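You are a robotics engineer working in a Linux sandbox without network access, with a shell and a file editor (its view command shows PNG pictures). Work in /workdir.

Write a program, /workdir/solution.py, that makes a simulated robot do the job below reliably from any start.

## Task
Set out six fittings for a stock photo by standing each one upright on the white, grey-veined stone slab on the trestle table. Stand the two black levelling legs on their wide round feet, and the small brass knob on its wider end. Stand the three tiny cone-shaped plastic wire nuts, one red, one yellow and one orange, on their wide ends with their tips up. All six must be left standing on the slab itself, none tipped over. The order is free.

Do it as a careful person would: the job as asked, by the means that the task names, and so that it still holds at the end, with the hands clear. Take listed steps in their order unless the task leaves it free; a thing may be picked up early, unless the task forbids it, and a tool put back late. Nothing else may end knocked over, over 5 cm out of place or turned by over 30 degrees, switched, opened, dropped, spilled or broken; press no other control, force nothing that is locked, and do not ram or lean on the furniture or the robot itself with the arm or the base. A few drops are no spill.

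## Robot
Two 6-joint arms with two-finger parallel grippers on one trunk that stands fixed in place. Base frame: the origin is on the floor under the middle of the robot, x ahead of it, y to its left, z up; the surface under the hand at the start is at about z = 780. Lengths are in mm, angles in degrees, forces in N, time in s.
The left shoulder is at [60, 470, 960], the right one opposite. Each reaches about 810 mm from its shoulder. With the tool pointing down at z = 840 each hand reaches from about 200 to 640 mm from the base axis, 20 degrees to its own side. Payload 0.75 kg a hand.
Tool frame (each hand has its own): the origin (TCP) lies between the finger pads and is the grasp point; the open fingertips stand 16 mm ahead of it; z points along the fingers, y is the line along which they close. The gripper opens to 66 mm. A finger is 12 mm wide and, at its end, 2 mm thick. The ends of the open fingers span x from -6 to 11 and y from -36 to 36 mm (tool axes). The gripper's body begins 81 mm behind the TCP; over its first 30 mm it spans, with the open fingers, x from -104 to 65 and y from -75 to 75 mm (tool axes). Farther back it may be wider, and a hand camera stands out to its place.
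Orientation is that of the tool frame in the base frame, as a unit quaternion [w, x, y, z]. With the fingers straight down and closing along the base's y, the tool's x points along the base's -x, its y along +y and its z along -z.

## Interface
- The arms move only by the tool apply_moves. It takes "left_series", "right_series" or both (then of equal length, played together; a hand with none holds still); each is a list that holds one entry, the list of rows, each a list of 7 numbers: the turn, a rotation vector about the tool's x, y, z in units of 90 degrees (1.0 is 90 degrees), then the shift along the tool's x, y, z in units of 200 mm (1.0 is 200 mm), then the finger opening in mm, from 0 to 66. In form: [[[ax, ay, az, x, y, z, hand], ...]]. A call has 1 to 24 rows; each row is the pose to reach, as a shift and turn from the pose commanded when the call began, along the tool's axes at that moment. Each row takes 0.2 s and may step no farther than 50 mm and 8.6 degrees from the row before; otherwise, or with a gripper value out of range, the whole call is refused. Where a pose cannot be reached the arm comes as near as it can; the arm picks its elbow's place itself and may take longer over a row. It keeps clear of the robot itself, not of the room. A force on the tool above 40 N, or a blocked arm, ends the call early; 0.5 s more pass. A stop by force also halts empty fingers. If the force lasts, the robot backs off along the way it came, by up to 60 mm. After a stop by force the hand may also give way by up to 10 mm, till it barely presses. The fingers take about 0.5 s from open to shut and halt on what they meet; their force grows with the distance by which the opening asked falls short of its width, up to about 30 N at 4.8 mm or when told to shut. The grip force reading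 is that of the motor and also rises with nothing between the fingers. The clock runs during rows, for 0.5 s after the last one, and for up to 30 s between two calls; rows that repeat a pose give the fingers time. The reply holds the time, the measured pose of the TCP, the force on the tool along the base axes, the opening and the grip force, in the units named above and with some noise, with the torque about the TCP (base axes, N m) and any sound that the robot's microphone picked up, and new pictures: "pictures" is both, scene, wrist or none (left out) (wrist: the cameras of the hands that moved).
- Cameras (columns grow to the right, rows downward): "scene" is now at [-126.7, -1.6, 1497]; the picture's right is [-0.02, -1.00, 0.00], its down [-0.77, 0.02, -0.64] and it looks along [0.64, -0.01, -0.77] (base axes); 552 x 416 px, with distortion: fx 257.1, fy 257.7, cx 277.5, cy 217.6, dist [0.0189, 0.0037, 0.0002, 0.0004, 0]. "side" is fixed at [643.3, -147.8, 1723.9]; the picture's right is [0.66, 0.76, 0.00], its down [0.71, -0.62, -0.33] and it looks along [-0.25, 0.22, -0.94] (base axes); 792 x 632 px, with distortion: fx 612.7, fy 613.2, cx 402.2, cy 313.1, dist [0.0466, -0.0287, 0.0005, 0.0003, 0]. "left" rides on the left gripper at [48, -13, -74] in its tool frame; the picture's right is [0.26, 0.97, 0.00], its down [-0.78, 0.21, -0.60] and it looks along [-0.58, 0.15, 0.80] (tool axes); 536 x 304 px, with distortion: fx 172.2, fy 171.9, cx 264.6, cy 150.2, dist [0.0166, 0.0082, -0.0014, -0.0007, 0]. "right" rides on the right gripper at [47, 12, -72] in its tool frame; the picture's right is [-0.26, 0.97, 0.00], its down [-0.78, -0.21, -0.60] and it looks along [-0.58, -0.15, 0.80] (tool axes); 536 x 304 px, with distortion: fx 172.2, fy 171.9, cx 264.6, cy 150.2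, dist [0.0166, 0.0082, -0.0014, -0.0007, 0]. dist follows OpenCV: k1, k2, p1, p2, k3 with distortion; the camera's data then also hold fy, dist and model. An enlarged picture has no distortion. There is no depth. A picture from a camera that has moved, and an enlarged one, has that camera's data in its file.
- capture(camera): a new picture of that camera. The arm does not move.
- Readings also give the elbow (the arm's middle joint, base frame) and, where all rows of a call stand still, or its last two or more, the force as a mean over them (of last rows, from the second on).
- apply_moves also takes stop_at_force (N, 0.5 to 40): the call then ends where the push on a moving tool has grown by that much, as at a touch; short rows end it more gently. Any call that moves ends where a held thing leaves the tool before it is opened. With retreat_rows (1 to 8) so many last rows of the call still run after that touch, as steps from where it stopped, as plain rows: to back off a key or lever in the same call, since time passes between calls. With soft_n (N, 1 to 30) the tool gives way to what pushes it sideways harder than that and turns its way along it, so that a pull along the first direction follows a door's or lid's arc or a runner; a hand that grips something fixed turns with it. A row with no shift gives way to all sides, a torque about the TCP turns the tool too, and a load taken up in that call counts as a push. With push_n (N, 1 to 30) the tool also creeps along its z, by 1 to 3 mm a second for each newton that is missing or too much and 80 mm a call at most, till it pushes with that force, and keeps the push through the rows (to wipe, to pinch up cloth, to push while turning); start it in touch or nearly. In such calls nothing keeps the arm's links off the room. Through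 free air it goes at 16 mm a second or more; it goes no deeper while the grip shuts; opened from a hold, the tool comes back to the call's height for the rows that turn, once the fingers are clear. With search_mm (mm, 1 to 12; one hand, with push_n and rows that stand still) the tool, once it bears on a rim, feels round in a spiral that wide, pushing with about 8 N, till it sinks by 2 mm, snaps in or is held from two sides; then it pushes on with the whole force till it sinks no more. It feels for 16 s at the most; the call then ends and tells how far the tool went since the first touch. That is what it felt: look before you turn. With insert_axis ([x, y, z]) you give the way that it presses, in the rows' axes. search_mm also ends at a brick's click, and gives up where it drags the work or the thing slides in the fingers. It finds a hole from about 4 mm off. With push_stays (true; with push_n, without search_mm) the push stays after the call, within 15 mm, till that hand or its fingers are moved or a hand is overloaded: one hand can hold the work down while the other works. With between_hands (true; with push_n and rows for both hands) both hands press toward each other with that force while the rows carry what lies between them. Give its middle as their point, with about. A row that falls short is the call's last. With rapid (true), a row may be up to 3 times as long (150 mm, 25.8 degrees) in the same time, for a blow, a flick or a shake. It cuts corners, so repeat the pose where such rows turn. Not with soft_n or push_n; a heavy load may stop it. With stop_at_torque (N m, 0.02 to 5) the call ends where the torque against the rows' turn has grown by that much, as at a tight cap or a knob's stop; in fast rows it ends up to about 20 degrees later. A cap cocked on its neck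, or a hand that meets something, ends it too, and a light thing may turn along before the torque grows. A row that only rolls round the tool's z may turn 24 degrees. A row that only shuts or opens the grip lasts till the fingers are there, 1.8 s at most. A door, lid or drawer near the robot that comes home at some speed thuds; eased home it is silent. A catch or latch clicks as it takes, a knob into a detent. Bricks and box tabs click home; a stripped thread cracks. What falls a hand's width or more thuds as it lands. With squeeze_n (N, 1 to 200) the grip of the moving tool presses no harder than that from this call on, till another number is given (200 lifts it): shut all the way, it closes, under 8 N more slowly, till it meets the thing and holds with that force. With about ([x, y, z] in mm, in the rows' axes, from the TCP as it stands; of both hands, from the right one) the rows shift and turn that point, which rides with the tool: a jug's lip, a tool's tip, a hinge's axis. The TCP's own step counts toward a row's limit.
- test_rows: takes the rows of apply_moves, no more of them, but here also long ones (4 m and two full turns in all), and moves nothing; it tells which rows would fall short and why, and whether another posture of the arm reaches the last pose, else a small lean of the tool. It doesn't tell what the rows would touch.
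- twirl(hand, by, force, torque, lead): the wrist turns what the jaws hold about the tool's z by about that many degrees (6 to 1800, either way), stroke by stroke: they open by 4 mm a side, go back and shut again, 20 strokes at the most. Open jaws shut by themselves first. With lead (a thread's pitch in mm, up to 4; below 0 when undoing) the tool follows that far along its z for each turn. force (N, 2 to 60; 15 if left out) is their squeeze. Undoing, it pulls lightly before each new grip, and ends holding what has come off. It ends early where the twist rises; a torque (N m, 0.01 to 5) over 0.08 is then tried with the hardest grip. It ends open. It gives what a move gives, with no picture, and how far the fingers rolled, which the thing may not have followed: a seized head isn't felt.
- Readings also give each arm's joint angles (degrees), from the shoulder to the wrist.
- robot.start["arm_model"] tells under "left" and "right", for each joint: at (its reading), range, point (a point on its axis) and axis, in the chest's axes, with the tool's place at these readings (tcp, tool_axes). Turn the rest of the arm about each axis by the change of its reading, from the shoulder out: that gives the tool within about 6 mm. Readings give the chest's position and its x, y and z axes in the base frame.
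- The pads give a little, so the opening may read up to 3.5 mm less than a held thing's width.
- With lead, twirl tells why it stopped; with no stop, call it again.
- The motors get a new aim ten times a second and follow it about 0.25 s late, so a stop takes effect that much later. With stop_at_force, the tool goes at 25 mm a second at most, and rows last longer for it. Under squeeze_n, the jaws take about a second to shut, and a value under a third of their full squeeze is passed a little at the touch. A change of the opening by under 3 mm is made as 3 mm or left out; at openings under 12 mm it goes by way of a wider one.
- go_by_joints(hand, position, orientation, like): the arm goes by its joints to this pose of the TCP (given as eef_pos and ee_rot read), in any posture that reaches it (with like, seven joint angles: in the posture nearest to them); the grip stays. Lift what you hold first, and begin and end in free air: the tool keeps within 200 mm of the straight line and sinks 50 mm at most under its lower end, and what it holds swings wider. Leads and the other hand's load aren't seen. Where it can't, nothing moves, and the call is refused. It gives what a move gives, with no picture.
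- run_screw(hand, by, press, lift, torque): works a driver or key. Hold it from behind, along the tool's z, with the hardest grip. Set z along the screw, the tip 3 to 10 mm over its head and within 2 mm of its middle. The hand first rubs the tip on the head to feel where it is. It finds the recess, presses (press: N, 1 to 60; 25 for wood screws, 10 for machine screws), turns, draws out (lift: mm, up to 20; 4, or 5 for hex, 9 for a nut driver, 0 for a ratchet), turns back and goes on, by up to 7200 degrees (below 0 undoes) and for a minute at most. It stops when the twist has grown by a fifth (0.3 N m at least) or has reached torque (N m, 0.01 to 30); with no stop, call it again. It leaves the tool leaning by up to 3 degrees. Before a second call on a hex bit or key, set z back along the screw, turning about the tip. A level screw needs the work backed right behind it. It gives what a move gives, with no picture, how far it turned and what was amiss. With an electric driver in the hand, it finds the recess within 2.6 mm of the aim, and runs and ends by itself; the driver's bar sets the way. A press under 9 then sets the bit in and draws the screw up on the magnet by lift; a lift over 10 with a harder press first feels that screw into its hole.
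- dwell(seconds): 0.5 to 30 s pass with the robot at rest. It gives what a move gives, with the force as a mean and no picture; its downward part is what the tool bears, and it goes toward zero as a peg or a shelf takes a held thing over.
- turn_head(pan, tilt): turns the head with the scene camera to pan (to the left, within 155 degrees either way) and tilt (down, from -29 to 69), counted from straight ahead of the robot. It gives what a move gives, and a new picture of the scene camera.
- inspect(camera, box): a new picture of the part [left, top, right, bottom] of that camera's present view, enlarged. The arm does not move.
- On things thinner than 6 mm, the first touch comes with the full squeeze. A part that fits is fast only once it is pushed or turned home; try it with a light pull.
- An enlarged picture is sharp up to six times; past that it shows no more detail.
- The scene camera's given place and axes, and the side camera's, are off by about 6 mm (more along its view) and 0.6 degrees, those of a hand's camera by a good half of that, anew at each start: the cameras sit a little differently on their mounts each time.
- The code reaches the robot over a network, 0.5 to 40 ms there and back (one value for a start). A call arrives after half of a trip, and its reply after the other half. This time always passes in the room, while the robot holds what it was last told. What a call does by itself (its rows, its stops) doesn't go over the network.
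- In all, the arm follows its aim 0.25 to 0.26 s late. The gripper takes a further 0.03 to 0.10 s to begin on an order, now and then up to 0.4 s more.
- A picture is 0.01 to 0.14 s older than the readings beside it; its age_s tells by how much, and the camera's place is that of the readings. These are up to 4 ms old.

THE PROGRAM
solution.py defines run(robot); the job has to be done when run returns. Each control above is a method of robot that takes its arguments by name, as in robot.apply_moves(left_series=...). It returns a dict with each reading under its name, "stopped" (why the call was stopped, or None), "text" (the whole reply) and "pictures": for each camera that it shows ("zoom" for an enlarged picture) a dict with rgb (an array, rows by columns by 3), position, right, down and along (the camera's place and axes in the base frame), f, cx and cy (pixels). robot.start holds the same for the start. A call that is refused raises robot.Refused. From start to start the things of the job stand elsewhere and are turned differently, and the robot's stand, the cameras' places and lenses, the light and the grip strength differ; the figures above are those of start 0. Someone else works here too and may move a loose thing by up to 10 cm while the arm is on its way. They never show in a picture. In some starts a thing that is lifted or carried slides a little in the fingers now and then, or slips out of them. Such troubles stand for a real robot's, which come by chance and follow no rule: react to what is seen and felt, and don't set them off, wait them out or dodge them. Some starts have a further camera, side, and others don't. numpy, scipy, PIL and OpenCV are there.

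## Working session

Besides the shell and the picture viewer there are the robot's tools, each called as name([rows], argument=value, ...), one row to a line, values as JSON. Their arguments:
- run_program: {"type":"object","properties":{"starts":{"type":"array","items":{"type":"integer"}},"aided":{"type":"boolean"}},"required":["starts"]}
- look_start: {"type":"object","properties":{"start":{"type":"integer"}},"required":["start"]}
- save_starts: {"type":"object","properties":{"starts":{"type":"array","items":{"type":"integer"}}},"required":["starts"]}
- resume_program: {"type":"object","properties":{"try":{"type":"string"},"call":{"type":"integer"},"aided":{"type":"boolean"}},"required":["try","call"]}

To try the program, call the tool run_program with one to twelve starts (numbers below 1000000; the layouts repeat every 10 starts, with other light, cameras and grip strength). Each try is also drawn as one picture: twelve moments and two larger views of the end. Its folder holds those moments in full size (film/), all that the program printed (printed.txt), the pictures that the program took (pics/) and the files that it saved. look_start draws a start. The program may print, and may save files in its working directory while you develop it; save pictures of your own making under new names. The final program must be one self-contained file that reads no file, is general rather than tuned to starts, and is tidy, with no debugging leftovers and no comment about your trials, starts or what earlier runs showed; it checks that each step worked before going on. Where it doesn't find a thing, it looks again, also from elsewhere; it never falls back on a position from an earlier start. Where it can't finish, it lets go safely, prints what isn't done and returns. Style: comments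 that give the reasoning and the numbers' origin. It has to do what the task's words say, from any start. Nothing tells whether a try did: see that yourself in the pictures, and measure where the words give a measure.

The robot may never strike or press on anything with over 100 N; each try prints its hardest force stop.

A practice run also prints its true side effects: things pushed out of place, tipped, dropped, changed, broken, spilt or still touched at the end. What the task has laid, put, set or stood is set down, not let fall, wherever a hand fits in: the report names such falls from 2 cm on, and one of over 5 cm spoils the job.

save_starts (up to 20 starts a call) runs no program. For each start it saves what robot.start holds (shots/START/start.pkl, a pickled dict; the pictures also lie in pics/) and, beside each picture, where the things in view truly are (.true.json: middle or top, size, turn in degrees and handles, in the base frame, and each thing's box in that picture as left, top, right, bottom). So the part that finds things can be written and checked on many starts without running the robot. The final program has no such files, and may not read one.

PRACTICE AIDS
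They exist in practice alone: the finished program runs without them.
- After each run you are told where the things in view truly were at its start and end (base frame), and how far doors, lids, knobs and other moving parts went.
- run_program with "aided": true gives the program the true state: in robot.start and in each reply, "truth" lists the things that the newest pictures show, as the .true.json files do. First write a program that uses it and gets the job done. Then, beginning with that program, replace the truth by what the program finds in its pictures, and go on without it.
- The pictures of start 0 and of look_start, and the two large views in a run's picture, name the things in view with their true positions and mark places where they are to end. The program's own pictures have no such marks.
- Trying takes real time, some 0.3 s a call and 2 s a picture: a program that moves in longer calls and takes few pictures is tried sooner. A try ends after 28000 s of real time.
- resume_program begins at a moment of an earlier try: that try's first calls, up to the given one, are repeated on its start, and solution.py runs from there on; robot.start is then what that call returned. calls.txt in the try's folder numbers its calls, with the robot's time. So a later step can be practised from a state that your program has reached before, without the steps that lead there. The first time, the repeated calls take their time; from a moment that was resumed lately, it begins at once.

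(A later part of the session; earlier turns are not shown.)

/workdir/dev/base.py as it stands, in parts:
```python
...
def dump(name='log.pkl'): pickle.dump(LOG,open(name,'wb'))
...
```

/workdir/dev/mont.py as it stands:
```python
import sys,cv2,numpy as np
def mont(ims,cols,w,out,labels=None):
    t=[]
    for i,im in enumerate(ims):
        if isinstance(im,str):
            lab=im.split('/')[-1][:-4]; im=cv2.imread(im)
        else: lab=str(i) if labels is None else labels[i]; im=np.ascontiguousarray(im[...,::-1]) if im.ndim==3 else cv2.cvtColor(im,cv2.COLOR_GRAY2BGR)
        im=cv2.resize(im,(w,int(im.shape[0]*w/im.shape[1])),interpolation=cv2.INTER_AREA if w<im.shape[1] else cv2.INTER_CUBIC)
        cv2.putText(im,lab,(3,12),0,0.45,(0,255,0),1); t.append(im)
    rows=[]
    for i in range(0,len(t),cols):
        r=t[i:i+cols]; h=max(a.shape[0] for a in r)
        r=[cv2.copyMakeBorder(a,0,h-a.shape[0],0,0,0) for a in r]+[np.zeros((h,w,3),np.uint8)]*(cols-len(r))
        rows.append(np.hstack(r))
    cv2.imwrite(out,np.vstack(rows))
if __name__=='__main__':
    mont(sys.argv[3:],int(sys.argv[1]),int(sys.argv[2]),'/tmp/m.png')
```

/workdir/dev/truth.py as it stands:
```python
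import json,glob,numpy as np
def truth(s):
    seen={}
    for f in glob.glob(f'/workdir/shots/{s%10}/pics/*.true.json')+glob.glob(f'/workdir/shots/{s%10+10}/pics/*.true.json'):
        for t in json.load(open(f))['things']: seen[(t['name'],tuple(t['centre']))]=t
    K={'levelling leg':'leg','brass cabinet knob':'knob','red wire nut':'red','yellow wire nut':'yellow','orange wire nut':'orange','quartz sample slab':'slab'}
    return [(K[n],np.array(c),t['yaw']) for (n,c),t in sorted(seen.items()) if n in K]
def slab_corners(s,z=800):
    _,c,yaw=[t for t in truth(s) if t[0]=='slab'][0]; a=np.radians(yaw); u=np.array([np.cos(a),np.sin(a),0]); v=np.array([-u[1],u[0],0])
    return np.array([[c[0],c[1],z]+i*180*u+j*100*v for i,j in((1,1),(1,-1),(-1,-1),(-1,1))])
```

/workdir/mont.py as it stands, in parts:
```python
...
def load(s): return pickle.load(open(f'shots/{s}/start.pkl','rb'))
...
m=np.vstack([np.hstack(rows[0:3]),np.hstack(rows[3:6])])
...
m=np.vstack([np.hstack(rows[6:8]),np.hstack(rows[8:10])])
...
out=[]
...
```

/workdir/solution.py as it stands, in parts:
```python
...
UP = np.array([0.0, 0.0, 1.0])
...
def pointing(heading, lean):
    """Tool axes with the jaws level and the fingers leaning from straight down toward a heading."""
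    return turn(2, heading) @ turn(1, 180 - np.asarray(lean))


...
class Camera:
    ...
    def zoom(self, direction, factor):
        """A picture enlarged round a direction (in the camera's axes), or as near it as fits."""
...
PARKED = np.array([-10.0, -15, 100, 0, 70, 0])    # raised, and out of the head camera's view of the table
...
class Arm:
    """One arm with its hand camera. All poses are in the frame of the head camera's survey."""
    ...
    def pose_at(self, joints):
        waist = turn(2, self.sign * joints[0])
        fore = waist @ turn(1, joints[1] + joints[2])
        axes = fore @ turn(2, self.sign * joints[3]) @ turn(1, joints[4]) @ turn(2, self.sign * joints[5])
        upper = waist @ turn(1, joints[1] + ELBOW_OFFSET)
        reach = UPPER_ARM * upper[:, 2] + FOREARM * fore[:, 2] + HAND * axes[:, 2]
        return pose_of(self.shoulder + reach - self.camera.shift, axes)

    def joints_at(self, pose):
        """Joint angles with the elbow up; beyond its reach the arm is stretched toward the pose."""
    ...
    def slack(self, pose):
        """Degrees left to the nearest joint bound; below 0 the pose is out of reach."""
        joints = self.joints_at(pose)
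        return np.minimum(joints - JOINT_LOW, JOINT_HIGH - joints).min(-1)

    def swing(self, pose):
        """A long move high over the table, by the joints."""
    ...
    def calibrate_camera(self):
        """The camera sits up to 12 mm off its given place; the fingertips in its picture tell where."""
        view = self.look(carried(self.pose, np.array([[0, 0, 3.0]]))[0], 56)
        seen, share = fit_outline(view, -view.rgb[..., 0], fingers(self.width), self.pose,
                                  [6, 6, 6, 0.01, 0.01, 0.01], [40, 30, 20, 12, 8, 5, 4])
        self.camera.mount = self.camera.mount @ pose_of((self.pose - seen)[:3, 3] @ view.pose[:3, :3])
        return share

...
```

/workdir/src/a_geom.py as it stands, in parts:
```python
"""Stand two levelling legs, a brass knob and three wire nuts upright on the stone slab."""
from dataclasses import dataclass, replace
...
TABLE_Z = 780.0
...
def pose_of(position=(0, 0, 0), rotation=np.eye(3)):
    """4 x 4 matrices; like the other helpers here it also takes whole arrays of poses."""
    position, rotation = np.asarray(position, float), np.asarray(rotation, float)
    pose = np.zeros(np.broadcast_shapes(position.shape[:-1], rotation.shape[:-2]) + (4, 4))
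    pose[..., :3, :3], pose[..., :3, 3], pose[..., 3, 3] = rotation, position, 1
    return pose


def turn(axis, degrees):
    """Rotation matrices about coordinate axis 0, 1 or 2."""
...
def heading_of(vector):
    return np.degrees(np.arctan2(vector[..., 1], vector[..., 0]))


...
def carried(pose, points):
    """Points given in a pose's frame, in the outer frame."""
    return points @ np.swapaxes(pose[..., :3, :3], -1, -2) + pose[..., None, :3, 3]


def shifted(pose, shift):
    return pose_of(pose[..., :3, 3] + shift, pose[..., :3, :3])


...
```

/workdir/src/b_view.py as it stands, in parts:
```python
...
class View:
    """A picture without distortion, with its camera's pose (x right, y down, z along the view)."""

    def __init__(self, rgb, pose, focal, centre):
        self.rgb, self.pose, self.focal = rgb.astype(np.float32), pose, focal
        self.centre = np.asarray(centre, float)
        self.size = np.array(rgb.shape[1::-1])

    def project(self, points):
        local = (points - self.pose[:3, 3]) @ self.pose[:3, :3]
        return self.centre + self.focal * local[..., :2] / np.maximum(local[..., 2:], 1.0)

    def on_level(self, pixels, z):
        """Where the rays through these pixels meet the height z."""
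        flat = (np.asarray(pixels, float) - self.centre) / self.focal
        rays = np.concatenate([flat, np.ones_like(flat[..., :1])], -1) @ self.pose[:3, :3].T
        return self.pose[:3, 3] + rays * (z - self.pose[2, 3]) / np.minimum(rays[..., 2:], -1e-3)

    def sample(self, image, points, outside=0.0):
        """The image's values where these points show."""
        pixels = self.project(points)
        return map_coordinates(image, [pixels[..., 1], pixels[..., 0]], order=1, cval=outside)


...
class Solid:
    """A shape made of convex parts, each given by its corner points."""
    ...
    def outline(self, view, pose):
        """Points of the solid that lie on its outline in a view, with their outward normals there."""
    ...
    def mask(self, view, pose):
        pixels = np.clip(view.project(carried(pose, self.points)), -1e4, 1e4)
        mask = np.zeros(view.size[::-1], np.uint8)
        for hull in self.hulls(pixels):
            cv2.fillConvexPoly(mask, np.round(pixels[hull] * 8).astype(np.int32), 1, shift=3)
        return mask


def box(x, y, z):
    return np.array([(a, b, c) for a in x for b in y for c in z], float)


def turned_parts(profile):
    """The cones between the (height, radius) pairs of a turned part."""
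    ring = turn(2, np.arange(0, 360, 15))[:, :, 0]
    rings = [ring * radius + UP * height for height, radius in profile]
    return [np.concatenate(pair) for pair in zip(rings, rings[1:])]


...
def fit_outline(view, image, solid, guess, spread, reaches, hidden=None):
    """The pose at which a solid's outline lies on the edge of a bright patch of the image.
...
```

View /tmp/m.png

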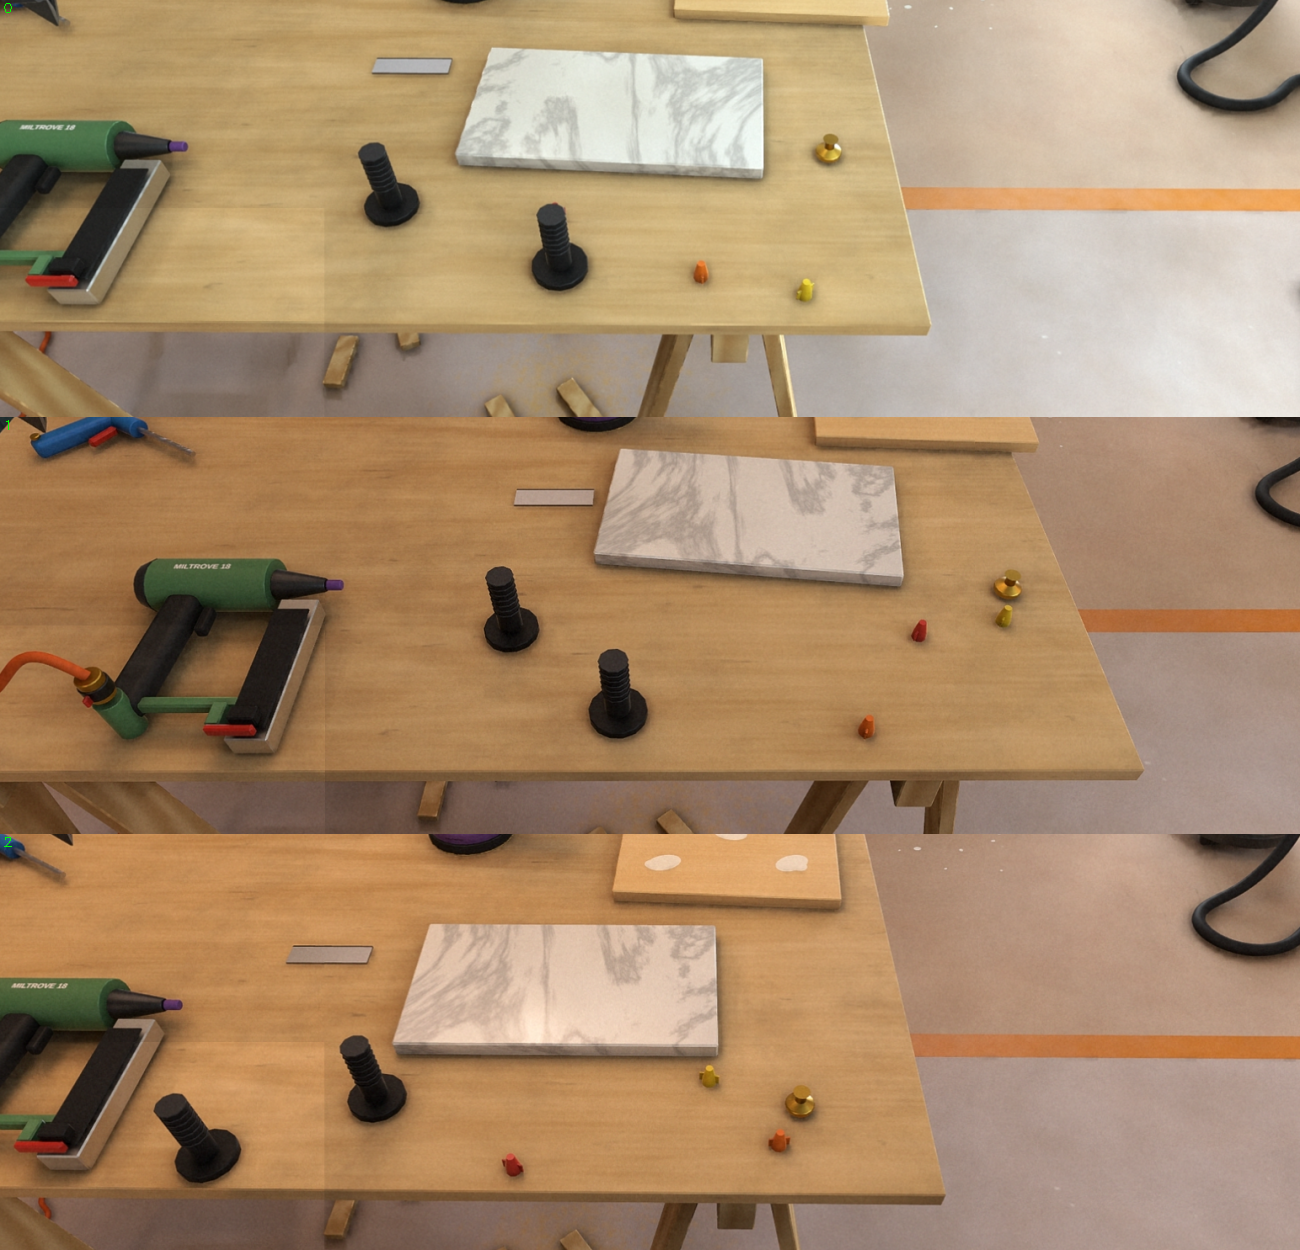

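View /tmp/m2.png

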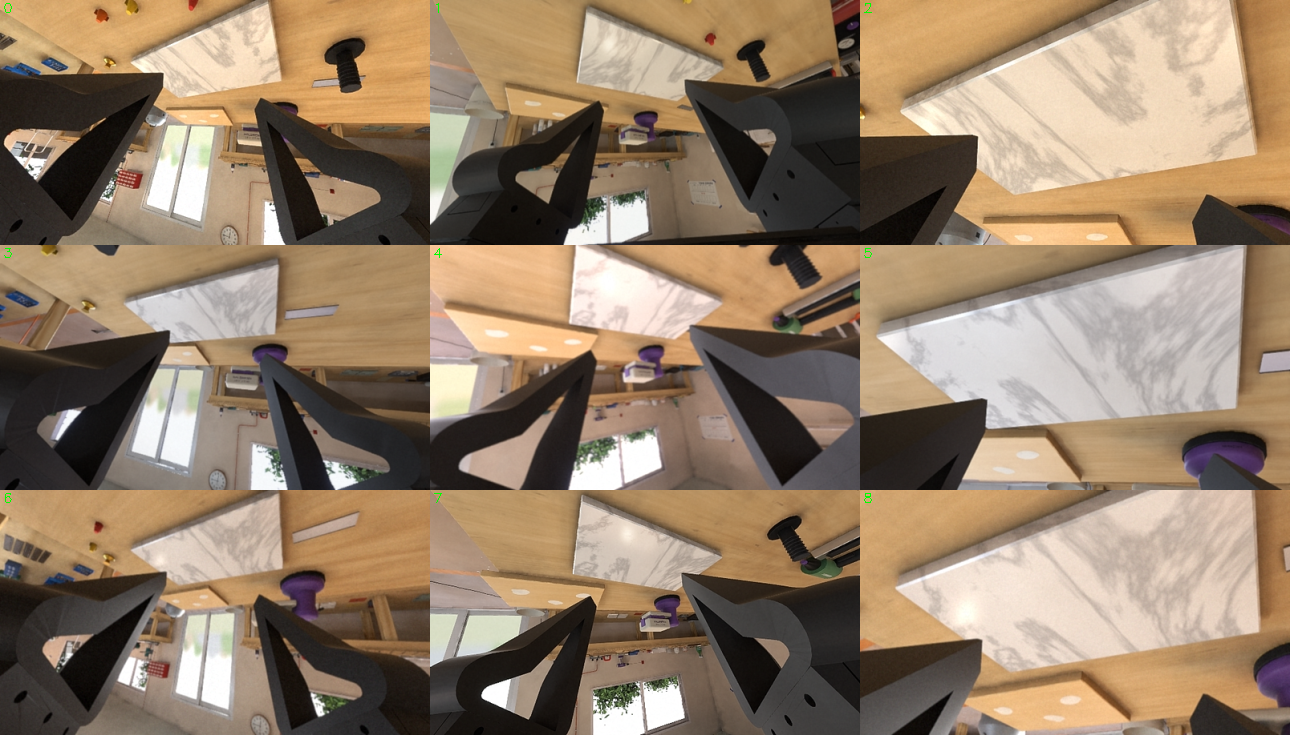

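```bash
cd /workdir/src && python3 - <<'EOF'
import re
s=open('b_view.py').read()
s=s.replace('''    def __init__(self, rgb, pose, focal, centre):
        self.rgb, self.pose, self.focal = rgb.astype(np.float32), pose, focal
        self.centre = np.asarray(centre, float)
        self.size = np.array(rgb.shape[1::-1])
''','''    def __init__(self, rgb, pose, focal, centre):
        self.rgb, self.pose, self.focal = rgb.astype(np.float32), pose, focal
        self.centre = np.asarray(centre, float)
        self.size = np.array(rgb.shape[1::-1])

    def scale(self, point):
        """Pixels a millimetre at this point."""
        return self.focal / max((point - self.pose[:3, 3]) @ self.pose[:3, 2], 1.0)

    def part(self, pixel, half):
        """The square round a pixel as a view of its own, and the slices that cut it out."""
        low = np.clip(pixel - half, 0, self.size - 2).astype(int)
        high = np.clip(pixel + half, low + 2, self.size).astype(int)
        window = np.s_[low[1]:high[1], low[0]:high[0]]
        return View(self.rgb[window], self.pose, self.focal, self.centre - low), window
''')
open('b_view.py','w').write(s)
EOF
cat > c_find.py <<'EOF'


# ---------------------------------------------------------------- the things and how they look

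SLAB_HALF, SLAB_Z = np.array([180.0, 100.0]), TABLE_Z + 20    # its frame: top face's middle, x along it
SLAB = Solid([box((-180, 180), (-100, 100), (-20, 0))])


@dataclass(frozen=True, eq=False)
class Kind:
    """A fitting's shape, measured in hand camera pictures. Its frame: wide end's middle, z up."""
    solid: Solid
    height: float
    radius: float        # of the widest part
    lying: tuple         # on its side: the axis's angle from upright, and the wide end's middle over the ground
    balls: np.ndarray    # (x, y, z, radius) of balls that enclose it, for keeping clear
    grip_height: float   # where the fingertips take it
    grip_width: float    # its width there


NUT = Kind(
    Solid(turned_parts([(0, 7.6), (8.5, 7.1), (23.8, 3.8)]) + [box((-10.8, 10.8), (-0.9, 0.9), (2.6, 13.5))]),
    height=24, radius=11, lying=(99, 8.2), balls=np.array([(0, 0, 7, 11.5), (0, 0, 18, 7)]),
    grip_height=6, grip_width=14.5)
KNOB = Kind(
    Solid(turned_parts([(0, 11.9), (2.5, 14.7), (7.2, 15.5), (15.1, 5.8), (23.4, 5.8), (27.3, 8.9)])),
    height=28, radius=15.5, lying=(108, 17), balls=np.array([(0, 0, 6, 16), (0, 0, 22, 10.5)]),
    grip_height=18, grip_width=17.8)
LEG = Kind(
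    Solid(turned_parts([(0, 29.6), (8, 29.6), (12.1, 10.5), (37, 13.6), (89.4, 13.6)])),
    height=90, radius=30, lying=(101, 30.5),
    balls=np.array([(0, 0, z, 15.5) for z in (20, 40, 60, 78)]
                   + [(*(22 * turn(2, a)[:2, 0]), 4, 10) for a in range(0, 360, 40)]),
    grip_height=58, grip_width=27)
# name: kind, how many, and the range of its hue, log(red / green) less that of the table's wood
WANTED = {
    "levelling leg": (LEG, 2, None),
    "brass knob": (KNOB, 1, (-0.15, 0.45)),
    "red wire nut": (NUT, 1, (0.85, 3.0)),
    "orange wire nut": (NUT, 1, (0.28, 0.85)),
    "yellow wire nut": (NUT, 1, (-0.5, 0.08)),
}


@dataclass(eq=False)
class Thing:
    name: str
    pose: np.ndarray
    score: float = 0.0

    @property
    def kind(self):
        return WANTED[self.name][0]

    @property
    def upright(self):
        return self.pose[2, 2] > 0.9

    @property
    def middle(self):
        return self.pose[:3, 3] + self.pose[:3, 2] * self.kind.height / 2


def inside_by(slab, points):
    """How far points lie inside the slab's edges, seen from above (below 0: outside)."""
    beyond = abs((points - slab[:3, 3]) @ slab[:3, :2]) - SLAB_HALF
    return -np.linalg.norm(np.maximum(beyond, 0), axis=-1) - np.minimum(beyond.max(-1), 0)


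def ramp(values, low, high):
    return np.clip((values - low) / (high - low), 0, 1)


def wood_colour(view):
    """The table's colour in this camera. The window holds wood under every light, and little else."""
    pixels = view.rgb[::4, ::4].reshape(-1, 3) + 1
    hue, warmth = np.log(pixels[:, 0] / pixels[:, 1]), np.log(pixels[:, 0] / pixels[:, 2])
    woody = (pixels[:, 0] > 90) & (hue > 0.1) & (hue < 0.42) & (warmth > 0.4) & (warmth < 1.05) & (warmth > 2 * hue)
    return np.median(pixels[woody] if woody.any() else pixels, axis=0)


class Colours:
    """Maps from 0 to 1 of what a view shows. All colours count from the wood's, so the light drops out.

    In warmth, log(red / blue), the stone lies about 0.5 below the wood and the small fittings 0.5 or
    more above it; the legs have under a third of its brightness.
    """

    def __init__(self, view, wood):
        rgb = cv2.GaussianBlur(view.rgb, (0, 0), 0.7)
        red, green, blue = np.moveaxis((rgb + 6) / (wood + 6), -1, 0).astype(np.float32)
        self.warmth, self.hue = np.log(red / blue), np.log(red / green)
        self.dark = ramp(rgb.max(-1) / wood[0], 0.52, 0.36)
        self.stone = ramp(self.warmth, -0.12, -0.3) * (1 - self.dark)
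        self.vivid = ramp(self.warmth, 0.18, 0.42)
        self.wood = ramp(abs(self.warmth), 0.25, 0.15) * (1 - self.dark)
        # For edges, sums of the channels serve best: blur does not shift their steepest point.
        self.vivid_edges = view.rgb[..., 0] * wood[2] / wood[0] - view.rgb[..., 2]

    def of(self, name):
        """Where the picture has this thing's colour."""
        hues = WANTED[name][2]
        if hues is None:
            return self.dark
        return self.vivid * ramp(self.hue, hues[0] - 0.1, hues[0]) * ramp(self.hue, hues[1] + 0.1, hues[1])


# ---------------------------------------------------------------- finding the slab and the fittings

def search_slab(view, colours):
    """The slab's rough pose: the best stone rectangle with no stone round it, in a map seen from above."""
    cell, count, middle = 5, 280, np.array([600.0, 0, SLAB_Z])
    grid = np.moveaxis(np.mgrid[:count, :count, :1], 0, -1)[:, :, 0] * cell - np.array([1, 1, 0]) * cell * count / 2
    inner, outer = (tuple(int(n) | 1 for n in (2 * SLAB_HALF[::-1] + rim) / cell) for rim in (0, 50))
    best = (0, None)
    for heading in range(0, 180, 3):
        points = middle + grid @ turn(2, heading).T
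        stone = view.sample(colours.stone, points)
        within, around = (cv2.boxFilter(stone, -1, size, normalize=False) for size in (inner, outer))
        score = within / np.prod(inner) - (around - within) / (np.prod(outer) - np.prod(inner))
        peak = np.unravel_index(score.argmax(), score.shape)
        if score[peak] > best[0]:
            best = (score[peak], pose_of(points[peak], turn(2, heading)))
    return best[1] if best[0] > 0.4 else None


def fit_slab(view, colours, guess, spread):
    """The slab's pose from its edges against the wood, and the share of them that showed."""
    hidden = cv2.dilate(((colours.dark > 0.5) | (colours.vivid > 0.5)).astype(np.uint8), np.ones((7, 7)))
    image = np.clip(-colours.vivid_edges, 0, None) * (1 - colours.dark)
    return fit_outline(view, image, SLAB, guess, spread, [24, 16, 10, 6, 4, 3], hidden)


def resting_poses(kind, lying):
    """Ways in which a thing may rest on the ground at the origin, its middle right over that."""
    if not lying:
        return [pose_of(rotation=turn(2, wings)) for wings in (range(0, 180, 45) if kind is NUT else [0])]
    tilt, height = kind.lying
    on_side = pose_of((-kind.height / 2, 0, height), turn(1, tilt) @ turn(2, 90))
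    return [pose_of(rotation=turn(2, heading)) @ on_side for heading in range(0, 360, 20)]


def template(view, kind, pose):
    """Weights that sum to 1 over a thing's shape and to -1 over a 3 mm rim round it."""
    shape = kind.solid.mask(view, pose)
    size = 2 * int(np.ceil(3 * view.scale(pose[:3, 3]))) + 1
    rim = cv2.dilate(shape, cv2.getStructuringElement(cv2.MORPH_ELLIPSE, (size, size))) - shape
    return (shape / max(shape.sum(), 1) - rim / max(rim.sum(), 1)).astype(np.float32)


def edge_image(view, colours, kind):
    return -view.rgb[..., 0] if kind is LEG else colours.vivid_edges


def refine(view, wood, thing, spread):
    """The thing fitted to its outline, scored by how well its colour fills that and ends there."""
    kind, scale = thing.kind, view.scale(thing.middle)
    view, _ = view.part(view.project(thing.middle), scale * (kind.height * 0.75 + 14))
    colours = Colours(view, wood)
    reaches = [max(2.0, scale * reach) for reach in (3, 2, 1.2, 0.8)]
    pose, _ = fit_outline(view, edge_image(view, colours, kind), kind.solid, thing.pose, spread, reaches)
    return Thing(thing.name, pose, float((template(view, kind, pose) * colours.of(thing.name)).sum()))


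def match(view, patch, name, pixel, ground, lying):
    """Slide the thing's shapes over the colour map round a pixel, and give the best match."""
    kind, best = WANTED[name][0], Thing(name, np.eye(4), -1.0)
    middle = view.on_level(pixel, ground + (kind.lying[1] if lying else kind.height / 2))
    half = view.scale(middle) * (kind.height * 0.75 + 8)
    small, window = view.part(pixel, half)
    wide, wide_window = view.part(pixel, 1.8 * half)
    for resting in resting_poses(kind, lying):
        pose = shifted(resting, np.r_[middle[:2], ground])
        scores = cv2.matchTemplate(patch[wide_window], template(small, kind, pose), cv2.TM_CCORR)
        _, score, _, corner = cv2.minMaxLoc(scores)
        if score > best.score:
            moved = view.on_level(pixel + corner + small.centre - wide.centre, middle[2])
            best = Thing(name, shifted(pose, moved - middle), score)
    return best


def candidates(view, wood, colours, name, slab, near, radius):
    """Everything in the view that could be this thing, resting within radius of the point near."""
    kind, patch, found = WANTED[name][0], colours.of(name).astype(np.float32), []
    # The fattest spots of the colour map are tried in turn; each is then rubbed out.
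    fatness = cv2.distanceTransform((cv2.GaussianBlur(patch, (0, 0), 1) > 0.5).astype(np.uint8), cv2.DIST_L2, 3)
    rows, columns = np.nonzero((fatness >= cv2.dilate(fatness, np.ones((5, 5)))) & (fatness > 1.5))
    pixels = np.c_[columns, rows][np.argsort(-fatness[rows, columns])].astype(float)
    tried = []
    for pixel in pixels:
        spot = view.on_level(pixel, TABLE_Z + 12)
        fat = fatness[int(pixel[1]), int(pixel[0])] / view.scale(spot)
        if (np.linalg.norm((spot - near)[:2]) > radius or not 0.25 < fat / kind.radius < 1.6
                or any(np.linalg.norm(spot - other) < 0.9 * kind.radius for other in tried)):
            continue
        tried.append(spot)
        for lying in (False, True):
            thing = match(view, patch, name, pixel, SLAB_Z, lying)
            if inside_by(slab, thing.middle) < 0:
                thing = match(view, patch, name, pixel, TABLE_Z, lying)
            if thing.score > 0.3:
                found.append(refine(view, wood, thing, [8, 8, 0.5, 0.5, 0.5, 20]))
                if found[-1].score > 0.8:
                    break
    return sorted(found, key=lambda thing: -thing.score)
EOF
cd /workdir; cat > dev/lib.py <<'EOF'
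import sys,glob,pickle,time,numpy as np,cv2
sys.path.insert(0,'/workdir/dev')
from mont import mont
from truth import truth
np.set_printoptions(precision=2,suppress=True,linewidth=200)
import types
S=types.ModuleType('S'); sys.modules['S']=S
exec(compile(''.join(open(f).read() for f in sorted(glob.glob('/workdir/src/*.py'))),'/tmp/all.py','exec'),S.__dict__)
open('/tmp/all.py','w').write(''.join(open(f).read() for f in sorted(glob.glob('/workdir/src/*.py'))))
globals().update({k:v for k,v in S.__dict__.items() if not k.startswith('__')})
def draw(view,solid,pose,im=None,col=(0,255,255)):
    im=np.clip(view.rgb,0,255).astype(np.uint8) if im is None else im
    for p in view.project(carried(pose,solid.outline(view,pose)[0])): cv2.circle(im,tuple(int(round(c)) for c in p),0,col,-1)
    return im
EOF
cat > dev/t_slab.py <<'EOF'
from lib import *
def rv(R): return np.degrees(Rotation.from_matrix(R).as_rotvec())
ims=[]
for s in range(10):
    D=pickle.load(open(f'runs/006_start{s}/data.pkl','rb')); v=View(*D['head']); t0=time.time(); wood=wood_colour(v); C=Colours(v,wood)
    g=search_slab(v,C); p,sh=fit_slab(v,C,g,[15,15,10,.7,.7,3])
    _,c,yaw=[t for t in truth(s) if t[0]=='slab'][0]; T=pose_of(np.r_[c[:2],800],turn(2,yaw%180))
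    print(s,wood,'%.1fs'%(time.time()-t0),(g-T)[:2,3],(p-T)[:3,3],rv(p[:3,:3]@T[:3,:3].T),'%.2f'%sh,end=' | ')
    # correct the camera
    level=pose_of(np.r_[p[:2,3],800],turn(2,heading_of(p[:3,0]))); cam=level@np.linalg.inv(p)@v.pose
    d=v.pose[:3,3]-cam[:3,3]; d[2]=0; print('lev',(level[:3,3]+d-T[:3,3])[:2],(cam[2,3]-v.pose[2,3]).round(1))
    for h in ('left','right'):
        w=View(*D[h+'_wide']); ww=wood_colour(w); q,sh=fit_slab(w,Colours(w,ww),T,[20,20,20,3,3,3])
        true=T@np.linalg.inv(q)@D[h+'_pose']
        print('      ',h,ww,'e',(D[h+'_pose']-true)[:3,3],rv(D[h+'_pose'][:3,:3]@true[:3,:3].T),'%.2f'%sh); ims.append(draw(w,SLAB,q)[:150,100:436])
mont(ims,4,336,'/tmp/m.png')
EOF
python3 dev/t_slab.py
```

```text
0 [180. 143.  92.] 0.5s [-14.86  -6.36] [ 2.77 -4.87 -8.76] [-0.21  0.64 -0.24] 1.00 | lev [10.68 -2.28] 0.1
       left [213. 162. 102.] e [21.32 -0.96 12.04] [-0.77  2.79 -0.15] 0.98
       right [180. 142.  91.] e [1.8  1.45 1.64] [ 2.44  1.49 -1.87] 1.00
1 [162. 128.  84.] 0.5s [ 3. -2.] [17.98  0.69 -2.84] [0.66 3.62 1.77] 0.85 | lev [61.13 -6.78] -43.5
       left [174. 133.  84.] e [22.08 -2.24  3.53] [ 1.34  1.11 -1.  ] 0.99
       right [163. 129.  85.] e [18.49  1.46 -1.8 ] [-1.13 -0.23  1.64] 0.99
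2 [171. 127.  79.] 0.5s [ 0. 10.] [10.9  11.19 -4.59] [0.41 0.95 0.43] 1.00 | lev [22.53  6.14] -7.9
       left [195. 149.  93.] e [23.37  2.77  7.15] [-3.38  4.63  1.8 ] 0.96
       right [174. 131.  85.] e [2.89 1.88 0.96] [-0.29 -0.55  0.97] 1.00
3 [187. 151. 107.] 0.5s [-12.52  -9.24] [-5.61 -7.09  0.48] [-0.02  0.94  0.27] 1.00 | lev [ 5.77 -6.81] -13.4
       left [171. 139.  99.] e [21.4  -1.38  6.66] [-1.41  2.78 -0.49] 0.99
       right [212. 163. 114.] e [24.29 -3.73  1.79] [-0.88  3.9   1.01] 0.96
4 [191. 162. 110.] 0.5s [-19.86  -5.94] [-3.87 -2.47 -6.03] [ 0.3   0.91 -0.37] 1.00 | lev [ 7.26 -6.24] -6.0
       left [205. 160. 109.] e [24.88 -0.75  6.9 ] [ 1.88  2.36 -1.42] 0.98
       right [210. 173. 118.] e [19.54 -3.91  2.86] [ 4.37  4.64 -4.19] 0.95
5 [191. 147.  91.] 0.5s [-25. -17.] [  4.81  -4.12 -20.33] [-0.33  1.29  0.4 ] 1.00 | lev [20.82  0.03] 1.8
       left [188. 139.  85.] e [21.93 -2.83 12.34] [-0.67  1.52 -0.95] 0.97
       right [179. 143.  91.] e [20.63 -2.17 -5.6 ] [-1.84  0.54  1.68] 0.99
6 [155. 124.  87.] 0.5s [-15.  -4.] [ 1.12 -3.23 -7.54] [-0.23  1.03  0.36] 1.00 | lev [13.75 -0.34] -6.6
       left [162. 126.  88.] e [28.06  8.78 -1.15] [-1.69  7.65  2.63] 0.97
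       right [160. 135. 100.] e [ 1.54  8.93 -3.99] [-3.76 -3.29  1.6 ] 1.00
7 [203. 163. 116.] 0.5s [7.25 3.39] [7.15 2.32 6.11] [0.38 0.24 0.79] 1.00 | lev [10.1 -2.3] -8.5
       left [167. 137.  96.] e [23.64 -1.42  7.07] [-0.9   3.79  0.82] 0.95
       right [194. 161. 116.] e [19.96 -8.28 -6.11] [ 0.94  3.37 -0.46] 0.99
8 [171. 127.  81.] 0.5s [5.75 3.57] [5.08 2.3  5.16] [ 0.12  0.61 -0.09] 1.00 | lev [12.42  0.82] -13.8
       left [185. 140.  91.] e [23.1   2.45  3.23] [-0.91  5.21  1.66] 0.97
       right [178. 140.  93.] e [21.65 -0.8   7.47] [ 2.04  2.57 -1.95] 0.94
9 [192. 140.  88.] 0.5s [ -8. -15.] [ 20.05  -9.52 -12.6 ] [ 0.08  3.81 -0.43] 0.84 | lev [ 65.85 -10.69] -36.4
       left [253. 216. 140.] e [25.31  1.36  0.82] [ 5.92  1.06 -5.04] 0.98
       right [192. 150.  97.] e [ 25.92 -10.86 -14.8 ] [-3.07  3.01  1.74] 0.99
```

```bash
cd /workdir; cat > /tmp/t.py <<'EOF'
import sys; sys.path.insert(0,'dev')
from lib import *
ims=[]
for s,k in ((0,'left_wide'),(4,'right_wide'),(1,'head'),(5,'head')):
    D=pickle.load(open(f'runs/006_start{s}/data.pkl','rb')); v=View(*D[k]); wood=wood_colour(v)
    _,c,yaw=[t for t in truth(s) if t[0]=='slab'][0]; c[2]=800
    v,_=v.part(v.project(c),np.array([230,110]) if k=='head' else np.array([125,60])); C=Colours(v,wood)
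    ims+=[v.rgb.astype(np.uint8),(np.clip(0.8-C.warmth,0,2)*160).clip(0,255).astype(np.uint8),np.clip(60-C.vivid_edges*2,0,255).astype(np.uint8)]
mont(ims,3,430,'/tmp/m.png')
EOF
python3 /tmp/t.py
```

```text
(no output)
```

View /tmp/m.png

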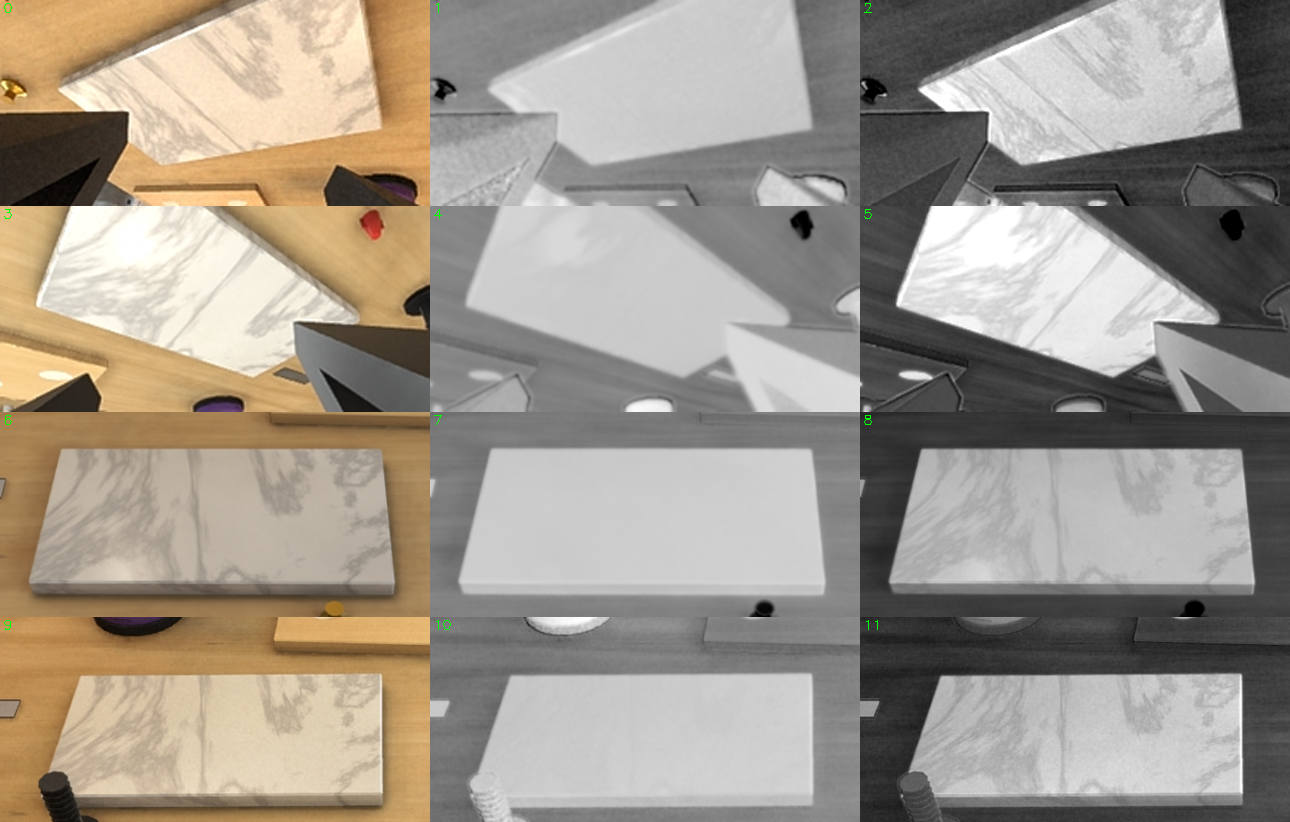

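```bash
cd /workdir; python3 - <<'EOF'
s=open('src/c_find.py').read()
s=s.replace('''    image = np.clip(-colours.vivid_edges, 0, None) * (1 - colours.dark)
    return fit_outline(view, image, SLAB''','''    return fit_outline(view, ramp(colours.warmth, 0.05, -0.35), SLAB''')
open('src/c_find.py','w').write(s)
EOF
python3 dev/t_slab.py
```

```text
0 [180. 143.  92.] 0.4s [-14.86  -6.36] [-0.53 -5.28 -5.34] [-0.2   0.46 -0.2 ] 0.99 | lev [ 5.14 -2.77] -0.9
       left [213. 162. 102.] e [ 1.06 -1.89  2.34] [-0.33 -0.53 -0.12] 1.00
       right [180. 142.  91.] e [-2.01 -0.66  3.91] [ 2.43  1.17 -1.91] 1.00
1 [162. 128.  84.] 0.3s [ 3. -2.] [-2.65 -1.65  9.52] [-0.27  0.26  0.56] 1.00 | lev [0.41 1.63] -12.9
       left [174. 133.  84.] e [-0.89 -1.76  0.63] [ 1.45 -1.42 -0.77] 1.00
       right [163. 129.  85.] e [-1.82  2.17  0.82] [-1.72 -2.14  1.1 ] 1.00
2 [171. 127.  79.] 0.4s [ 0. 10.] [ 7.53 10.66 -1.67] [0.39 0.7  0.44] 1.00 | lev [16.11  5.94] -7.4
       left [195. 149.  93.] e [-0.55  3.82  1.79] [-3.39  1.79  1.93] 1.00
       right [174. 131.  85.] e [-0.69 -0.61  3.36] [-0.27 -0.77  0.95] 1.00
3 [187. 151. 107.] 0.3s [-12.52  -9.24] [-8.98 -7.49  3.73] [-0.05  0.71  0.25] 1.00 | lev [-0.41 -6.92] -13.5
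       left [171. 139.  99.] e [-2.83 -0.81  1.08] [-1.42 -0.21 -0.44] 0.99
       right [212. 163. 114.] e [ 0.83 -4.49  0.16] [-1.13  1.25  0.74] 0.99
4 [191. 162. 110.] 0.4s [-19.86  -5.94] [-7.9  -3.05 -2.14] [ 0.22  0.61 -0.42] 1.00 | lev [-0.51 -5.81] -5.8
       left [205. 160. 109.] e [ 0.47  1.55 -0.03] [ 1.53 -0.63 -1.41] 1.00
       right [210. 173. 118.] e [-0.26 -1.81  1.09] [ 3.62  2.29 -4.68] 0.97
5 [191. 147.  91.] 0.4s [-25. -17.] [  0.97  -5.47 -16.45] [-0.34  1.16  0.39] 0.99 | lev [15.29 -1.11] -0.3
       left [188. 139.  85.] e [-2.54 -0.07  3.27] [-1.17 -1.61 -1.02] 0.99
       right [179. 143.  91.] e [ 0.09 -0.41 -1.64] [-2.65 -1.31  1.1 ] 1.00
6 [155. 124.  87.] 0.3s [-15.  -4.] [-3.18 -3.7  -3.5 ] [-0.25  0.7   0.33] 0.99 | lev [ 5.29 -0.59] -6.0
       left [162. 126.  88.] e [ 3.47 10.01 -6.84] [-1.67  4.72  2.68] 1.00
       right [160. 135. 100.] e [-3.35  6.34 -0.87] [-3.78 -3.69  1.55] 1.00
7 [203. 163. 116.] 0.3s [7.25 3.39] [3.33 1.59 9.97] [0.34 0.06 0.8 ] 1.00 | lev [ 4.13 -2.46] -10.2
       left [167. 137.  96.] e [0.05 1.43 1.13] [-1.21  0.98  0.91] 0.99
       right [194. 161. 116.] e [ 2.26 -5.58 -2.58] [ 0.13  1.79 -1.  ] 1.00
8 [171. 127.  81.] 0.4s [5.75 3.57] [1.31 2.59 8.54] [ 0.13  0.22 -0.08] 0.99 | lev [3.98 1.01] -11.8
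       left [185. 140.  91.] e [-1.49  5.87 -0.77] [-1.15  2.31  1.84] 1.00
       right [178. 140.  93.] e [-1.12  1.01  4.3 ] [ 1.59 -0.01 -2.12] 0.98
9 [192. 140.  88.] 0.4s [ -8. -15.] [  3.27 -10.36  -3.29] [-0.    0.58 -0.42] 1.00 | lev [ 10.37 -10.33] -3.9
       left [253. 216. 140.] e [ 1.64  0.38 -3.96] [ 5.94 -1.74 -4.93] 0.99
       right [192. 150.  97.] e [ 5.41 -7.49 -9.  ] [-4.08  1.42  0.97] 1.00
```

```bash
cd /workdir; cat > dev/collect2.py <<'EOF'

import pickle
def run(robot):
    arms={h:Arm(robot,h) for h in ('left','right')}
    out=[]
    for a in arms.values(): a.calibrate_camera()
    for a in arms.values(): a.swing(a.pose_at(PARKED))
    def pack(v): return (v.rgb.astype(np.uint8),v.pose,v.focal,v.centre)
    slab=np.array([t for t in robot.start['truth'] if 'slab' in t['name']][0]['centre'])
    for h,a in arms.items():
        d=slab-a.shoulder; d[2]=0; n=0
        for off,lean,back,z in [(0,35,240,1010),(0,15,120,1020),(0,25,180,1020),(0,45,260,950),(0,35,170,950),(35,30,200,1000),(-35,30,200,1000),(70,25,170,1000),(-70,25,170,1000),(0,45,380,1000),(0,20,330,950),(0,5,330,950)]:
            hd=heading_of(d)+off; u=turn(2,hd)[:,0]
            P=pose_of(np.r_[slab[:2],z]-u*back,pointing(hd,lean))
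            k=0
            while a.slack(P)<3 and k<12: P=shifted(P,-d/np.linalg.norm(d)*10); k+=1
            if a.slack(P)<3: continue
            a.swing(P); out.append(dict(h=h,pose=a.pose,q=a.joints_at(a.pose),view=pack(a.camera.zoom(UP,1)),arg=(off,lean,back,z)))
        a.swing(a.pose_at(PARKED))
    pickle.dump(out,open('data.pkl','wb'))
EOF
cat src/*.py dev/collect2.py > solution.py
```

```text
(no output)
```

run_program(starts=[9,6,4], aided=true)

```text
start 9: the program ran to its end; ended at 47 s after 50 calls; force stops 0; side effects: none; picture: runs/007_start9/film.png
truly, at the start (base frame, mm): levelling leg middle [410.0, 333.0, 825.0], turned 145.0 degrees; quartz sample slab middle [573.0, 150.0, 790.0], turned 90.0 degrees; levelling leg middle [336.0, 485.0, 825.0], turned 174.0 degrees; brass cabinet knob middle [404.0, -115.0, 794.0], turned 179.0 degrees; red wire nut middle [325.0, 176.0, 792.0], turned -108.0 degrees; yellow wire nut middle [438.0, -20.0, 792.0], turned 74.0 degrees; orange wire nut middle [356.0, -90.0, 792.0], turned -83.0 degrees; spare strip of brads middle [633.0, 450.0, 782.0], turned -180.0 degrees; safety nose middle [519.0, 586.0, 810.0], slid to -0.0 (shut 0.0, open 6.0); magazine slide middle [390.0, 619.0, 816.0], slid to 0.0 (shut 0.0, open 125.0); strip of brads middle [419.0, 620.0, 810.0], turned 90.0 degrees; nailer magazine middle [410.0, 619.0, 795.0], slid to -0.0 (shut 0.0, open 0.0); magazine catch middle [324.0, 631.0, 816.0], turned to -0.0 degrees (shut 0.0, open 90.0); nailer trigger middle [466.0, 710.0, 809.0], slid to -0.0 (shut 0.0, open 6.0)
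truly, at the end (base frame, mm): levelling leg middle [410.0, 333.0, 825.0], turned 145.0 degrees; quartz sample slab middle [573.0, 150.0, 790.0], turned 90.0 degrees; levelling leg middle [336.0, 485.0, 825.0], turned 174.0 degrees; brass cabinet knob middle [404.0, -115.0, 794.0], turned 179.0 degrees; red wire nut middle [325.0, 176.0, 792.0], turned -108.0 degrees; yellow wire nut middle [438.0, -20.0, 792.0], turned 74.0 degrees; orange wire nut middle [356.0, -90.0, 792.0], turned -83.0 degrees; magazine slide middle [390.0, 619.0, 816.0], slid to 0.0 (shut 0.0, open 125.0); strip of brads middle [419.0, 620.0, 810.0], turned 90.0 degrees; safety nose middle [519.0, 586.0, 810.0], slid to -0.0 (shut 0.0, open 6.0); magazine catch middle [324.0, 631.0, 816.0], turned to -0.0 degrees (shut 0.0, open 90.0); nailer magazine middle [410.0, 619.0, 795.0], slid to -0.0 (shut 0.0, open 0.0); air hose coupler middle [348.0, 750.0, 854.0], turned -90.0 degrees; air coupler lock sleeve middle [348.0, 750.0, 853.0], turned to 0.0 degrees (shut 0.0, open 60.0); nailer trigger middle [466.0, 710.0, 809.0], slid to -0.0 (shut 0.0, open 6.0); brad nailer middle [439.0, 688.0, 808.0], turned -90.0 degrees
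truly, parts that move: safety nose slides from 0 (shut) to 6 (open) mm: -0 at the start, -0 to -0 on the way, -0 at the end; magazine slide slides from 0 (shut) to 125 (open) mm: 0 at the start, 0 to 0 on the way, 0 at the end; nailer magazine slides from 0 (shut) to 0 (open) mm: -0 at the start, -0 to -0 on the way, -0 at the end; magazine catch turns from 0 (shut) to 90 (open) degrees: -0 at the start, -0 to -0 on the way, -0 at the end; nailer trigger slides from 0 (shut) to 6 (open) mm: -0 at the start, -0 to -0 on the way, -0 at the end; air coupler lock sleeve turns from 0 (shut) to 60 (open) degrees: 0 at the start, 0 to 0 on the way, 0 at the end; orbit sander battery latch turns from 0 (shut) to 22 (open) degrees: 0 at the start, 0 to 0 on the way, 0 at the end; orbit sander switch turns from -25 (shut) to 25 (open) degrees: -25 at the start, -25 to -25 on the way, -25 at the end

start 6: the program ran to its end; ended at 45 s after 48 calls; force stops 0; side effects: none; picture: runs/007_start6/film.png
truly, at the start (base frame, mm): levelling leg middle [438.0, 57.0, 825.0], turned -155.0 degrees; quartz sample slab middle [640.0, 64.0, 790.0], turned 90.0 degrees; levelling leg middle [421.0, 347.0, 825.0], turned 160.0 degrees; brass cabinet knob middle [645.0, -202.0, 794.0], turned -70.0 degrees; red wire nut middle [470.0, -62.0, 792.0], turned -30.0 degrees; yellow wire nut middle [393.0, -181.0, 792.0], turned -48.0 degrees; orange wire nut middle [504.0, -12.0, 792.0], turned 12.0 degrees
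truly, at the end (base frame, mm): levelling leg middle [438.0, 57.0, 825.0], turned -155.0 degrees; quartz sample slab middle [640.0, 64.0, 790.0], turned 90.0 degrees; levelling leg middle [421.0, 347.0, 825.0], turned 160.0 degrees; brass cabinet knob middle [645.0, -202.0, 794.0], turned -70.0 degrees; red wire nut middle [470.0, -62.0, 792.0], turned -30.0 degrees; yellow wire nut middle [393.0, -181.0, 792.0], turned -48.0 degrees; orange wire nut middle [504.0, -12.0, 792.0], turned 12.0 degrees; magazine slide middle [390.0, 619.0, 816.0], slid to 0.0 (shut 0.0, open 125.0); strip of brads middle [419.0, 620.0, 810.0], turned 90.0 degrees; magazine catch middle [324.0, 631.0, 816.0], turned to -0.0 degrees (shut 0.0, open 90.0); nailer magazine middle [410.0, 619.0, 795.0], slid to -0.0 (shut 0.0, open 0.0); air hose coupler middle [348.0, 750.0, 854.0], turned -90.0 degrees; air coupler lock sleeve middle [348.0, 750.0, 853.0], turned to 0.0 degrees (shut 0.0, open 60.0); nailer trigger middle [466.0, 710.0, 809.0], slid to -0.0 (shut 0.0, open 6.0); brad nailer middle [439.0, 688.0, 808.0], turned -90.0 degrees
truly, parts that move: magazine slide slides from 0 (shut) to 125 (open) mm: 0 at the start, 0 to 0 on the way, 0 at the end; safety nose slides from 0 (shut) to 6 (open) mm: -0 at the start, -0 to -0 on the way, -0 at the end; magazine catch turns from 0 (shut) to 90 (open) degrees: -0 at the start, -0 to -0 on the way, -0 at the end; nailer magazine slides from 0 (shut) to 0 (open) mm: -0 at the start, -0 to -0 on the way, -0 at the end; air coupler lock sleeve turns from 0 (shut) to 60 (open) degrees: 0 at the start, 0 to 0 on the way, 0 at the end; nailer trigger slides from 0 (shut) to 6 (open) mm: -0 at the start, -0 to -0 on the way, -0 at the end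; orbit sander battery latch turns from 0 (shut) to 22 (open) degrees: 0 at the start, 0 to 0 on the way, 0 at the end; orbit sander switch turns from -25 (shut) to 25 (open) degrees: -25 at the start, -25 to -25 on the way, -25 at the end

start 4: the program crashed; ended at 32 s after 32 calls; force stops 1, the hardest at 40 N; side effects: none; picture: runs/007_start4/film.png
truly, at the start (base frame, mm): levelling leg middle [419.0, 132.0, 825.0], turned -33.0 degrees; quartz sample slab middle [659.0, 84.0, 790.0], turned -93.0 degrees; levelling leg middle [504.0, 330.0, 825.0], turned 114.0 degrees; brass cabinet knob middle [589.0, -171.0, 794.0], turned 78.0 degrees; red wire nut middle [488.0, 143.0, 792.0], turned -61.0 degrees; yellow wire nut middle [386.0, -124.0, 792.0], turned -54.0 degrees; orange wire nut middle [409.0, -17.0, 792.0], turned -171.0 degrees
truly, at the end (base frame, mm): levelling leg middle [419.0, 132.0, 825.0], turned -33.0 degrees; quartz sample slab middle [659.0, 84.0, 790.0], turned -93.0 degrees; levelling leg middle [504.0, 330.0, 825.0], turned 114.0 degrees; brass cabinet knob middle [589.0, -171.0, 794.0], turned 78.0 degrees; red wire nut middle [488.0, 143.0, 792.0], turned -61.0 degrees; yellow wire nut middle [386.0, -124.0, 792.0], turned -54.0 degrees; orange wire nut middle [409.0, -17.0, 792.0], turned -171.0 degrees; magazine slide middle [439.0, 619.0, 816.0], slid to 0.0 (shut 0.0, open 125.0); magazine catch middle [374.0, 631.0, 816.0], turned to -0.0 degrees (shut 0.0, open 90.0); strip of brads middle [469.0, 620.0, 810.0], turned 90.0 degrees; nailer magazine middle [459.0, 619.0, 795.0], slid to -0.0 (shut 0.0, open 0.0); air hose coupler middle [398.0, 750.0, 854.0], turned -90.0 degrees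; air coupler lock sleeve middle [398.0, 750.0, 853.0], turned to 0.0 degrees (shut 0.0, open 60.0); safety nose middle [569.0, 586.0, 810.0], slid to -0.0 (shut 0.0, open 6.0); nailer trigger middle [516.0, 710.0, 809.0], slid to -0.0 (shut 0.0, open 6.0); brad nailer middle [489.0, 688.0, 808.0], turned -90.0 degrees
truly, parts that move: magazine slide slides from 0 (shut) to 125 (open) mm: 0 at the start, 0 to 0 on the way, 0 at the end; magazine catch turns from 0 (shut) to 90 (open) degrees: -0 at the start, -0 to -0 on the way, -0 at the end; nailer magazine slides from 0 (shut) to 0 (open) mm: -0 at the start, -0 to -0 on the way, -0 at the end; air coupler lock sleeve turns from 0 (shut) to 60 (open) degrees: 0 at the start, 0 to 0 on the way, 0 at the end; safety nose slides from 0 (shut) to 6 (open) mm: -0 at the start, -0 to -0 on the way, -0 at the end; nailer trigger slides from 0 (shut) to 6 (open) mm: -0 at the start, -0 to -0 on the way, -0 at the end; orbit sander battery latch turns from 0 (shut) to 22 (open) degrees: 0 at the start, 0 to 0 on the way, 0 at the end; orbit sander switch turns from -25 (shut) to 25 (open) degrees: -25 at the start, -25 to -25 on the way, -25 at the end
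Traceback (most recent call last):
  File "solution.py", line 627, in run
    a.swing(P); out.append(dict(h=h,pose=a.pose,q=a.joints_at(a.pose),view=pack(a.camera.zoom(UP,1)),arg=(off,lean,back,z)))
    ~~~~~~~^^^
  File "solution.py", line 555, in swing
    raise Setback(f"the {self.side} arm was stopped: {self.reply['stopped']}")
<run_path>.Setback: the right arm was stopped: stopped (right hand): the force on the tool passed its limit at 40 N (the readings are from after the stop); the commanded pose is now the measured one
```

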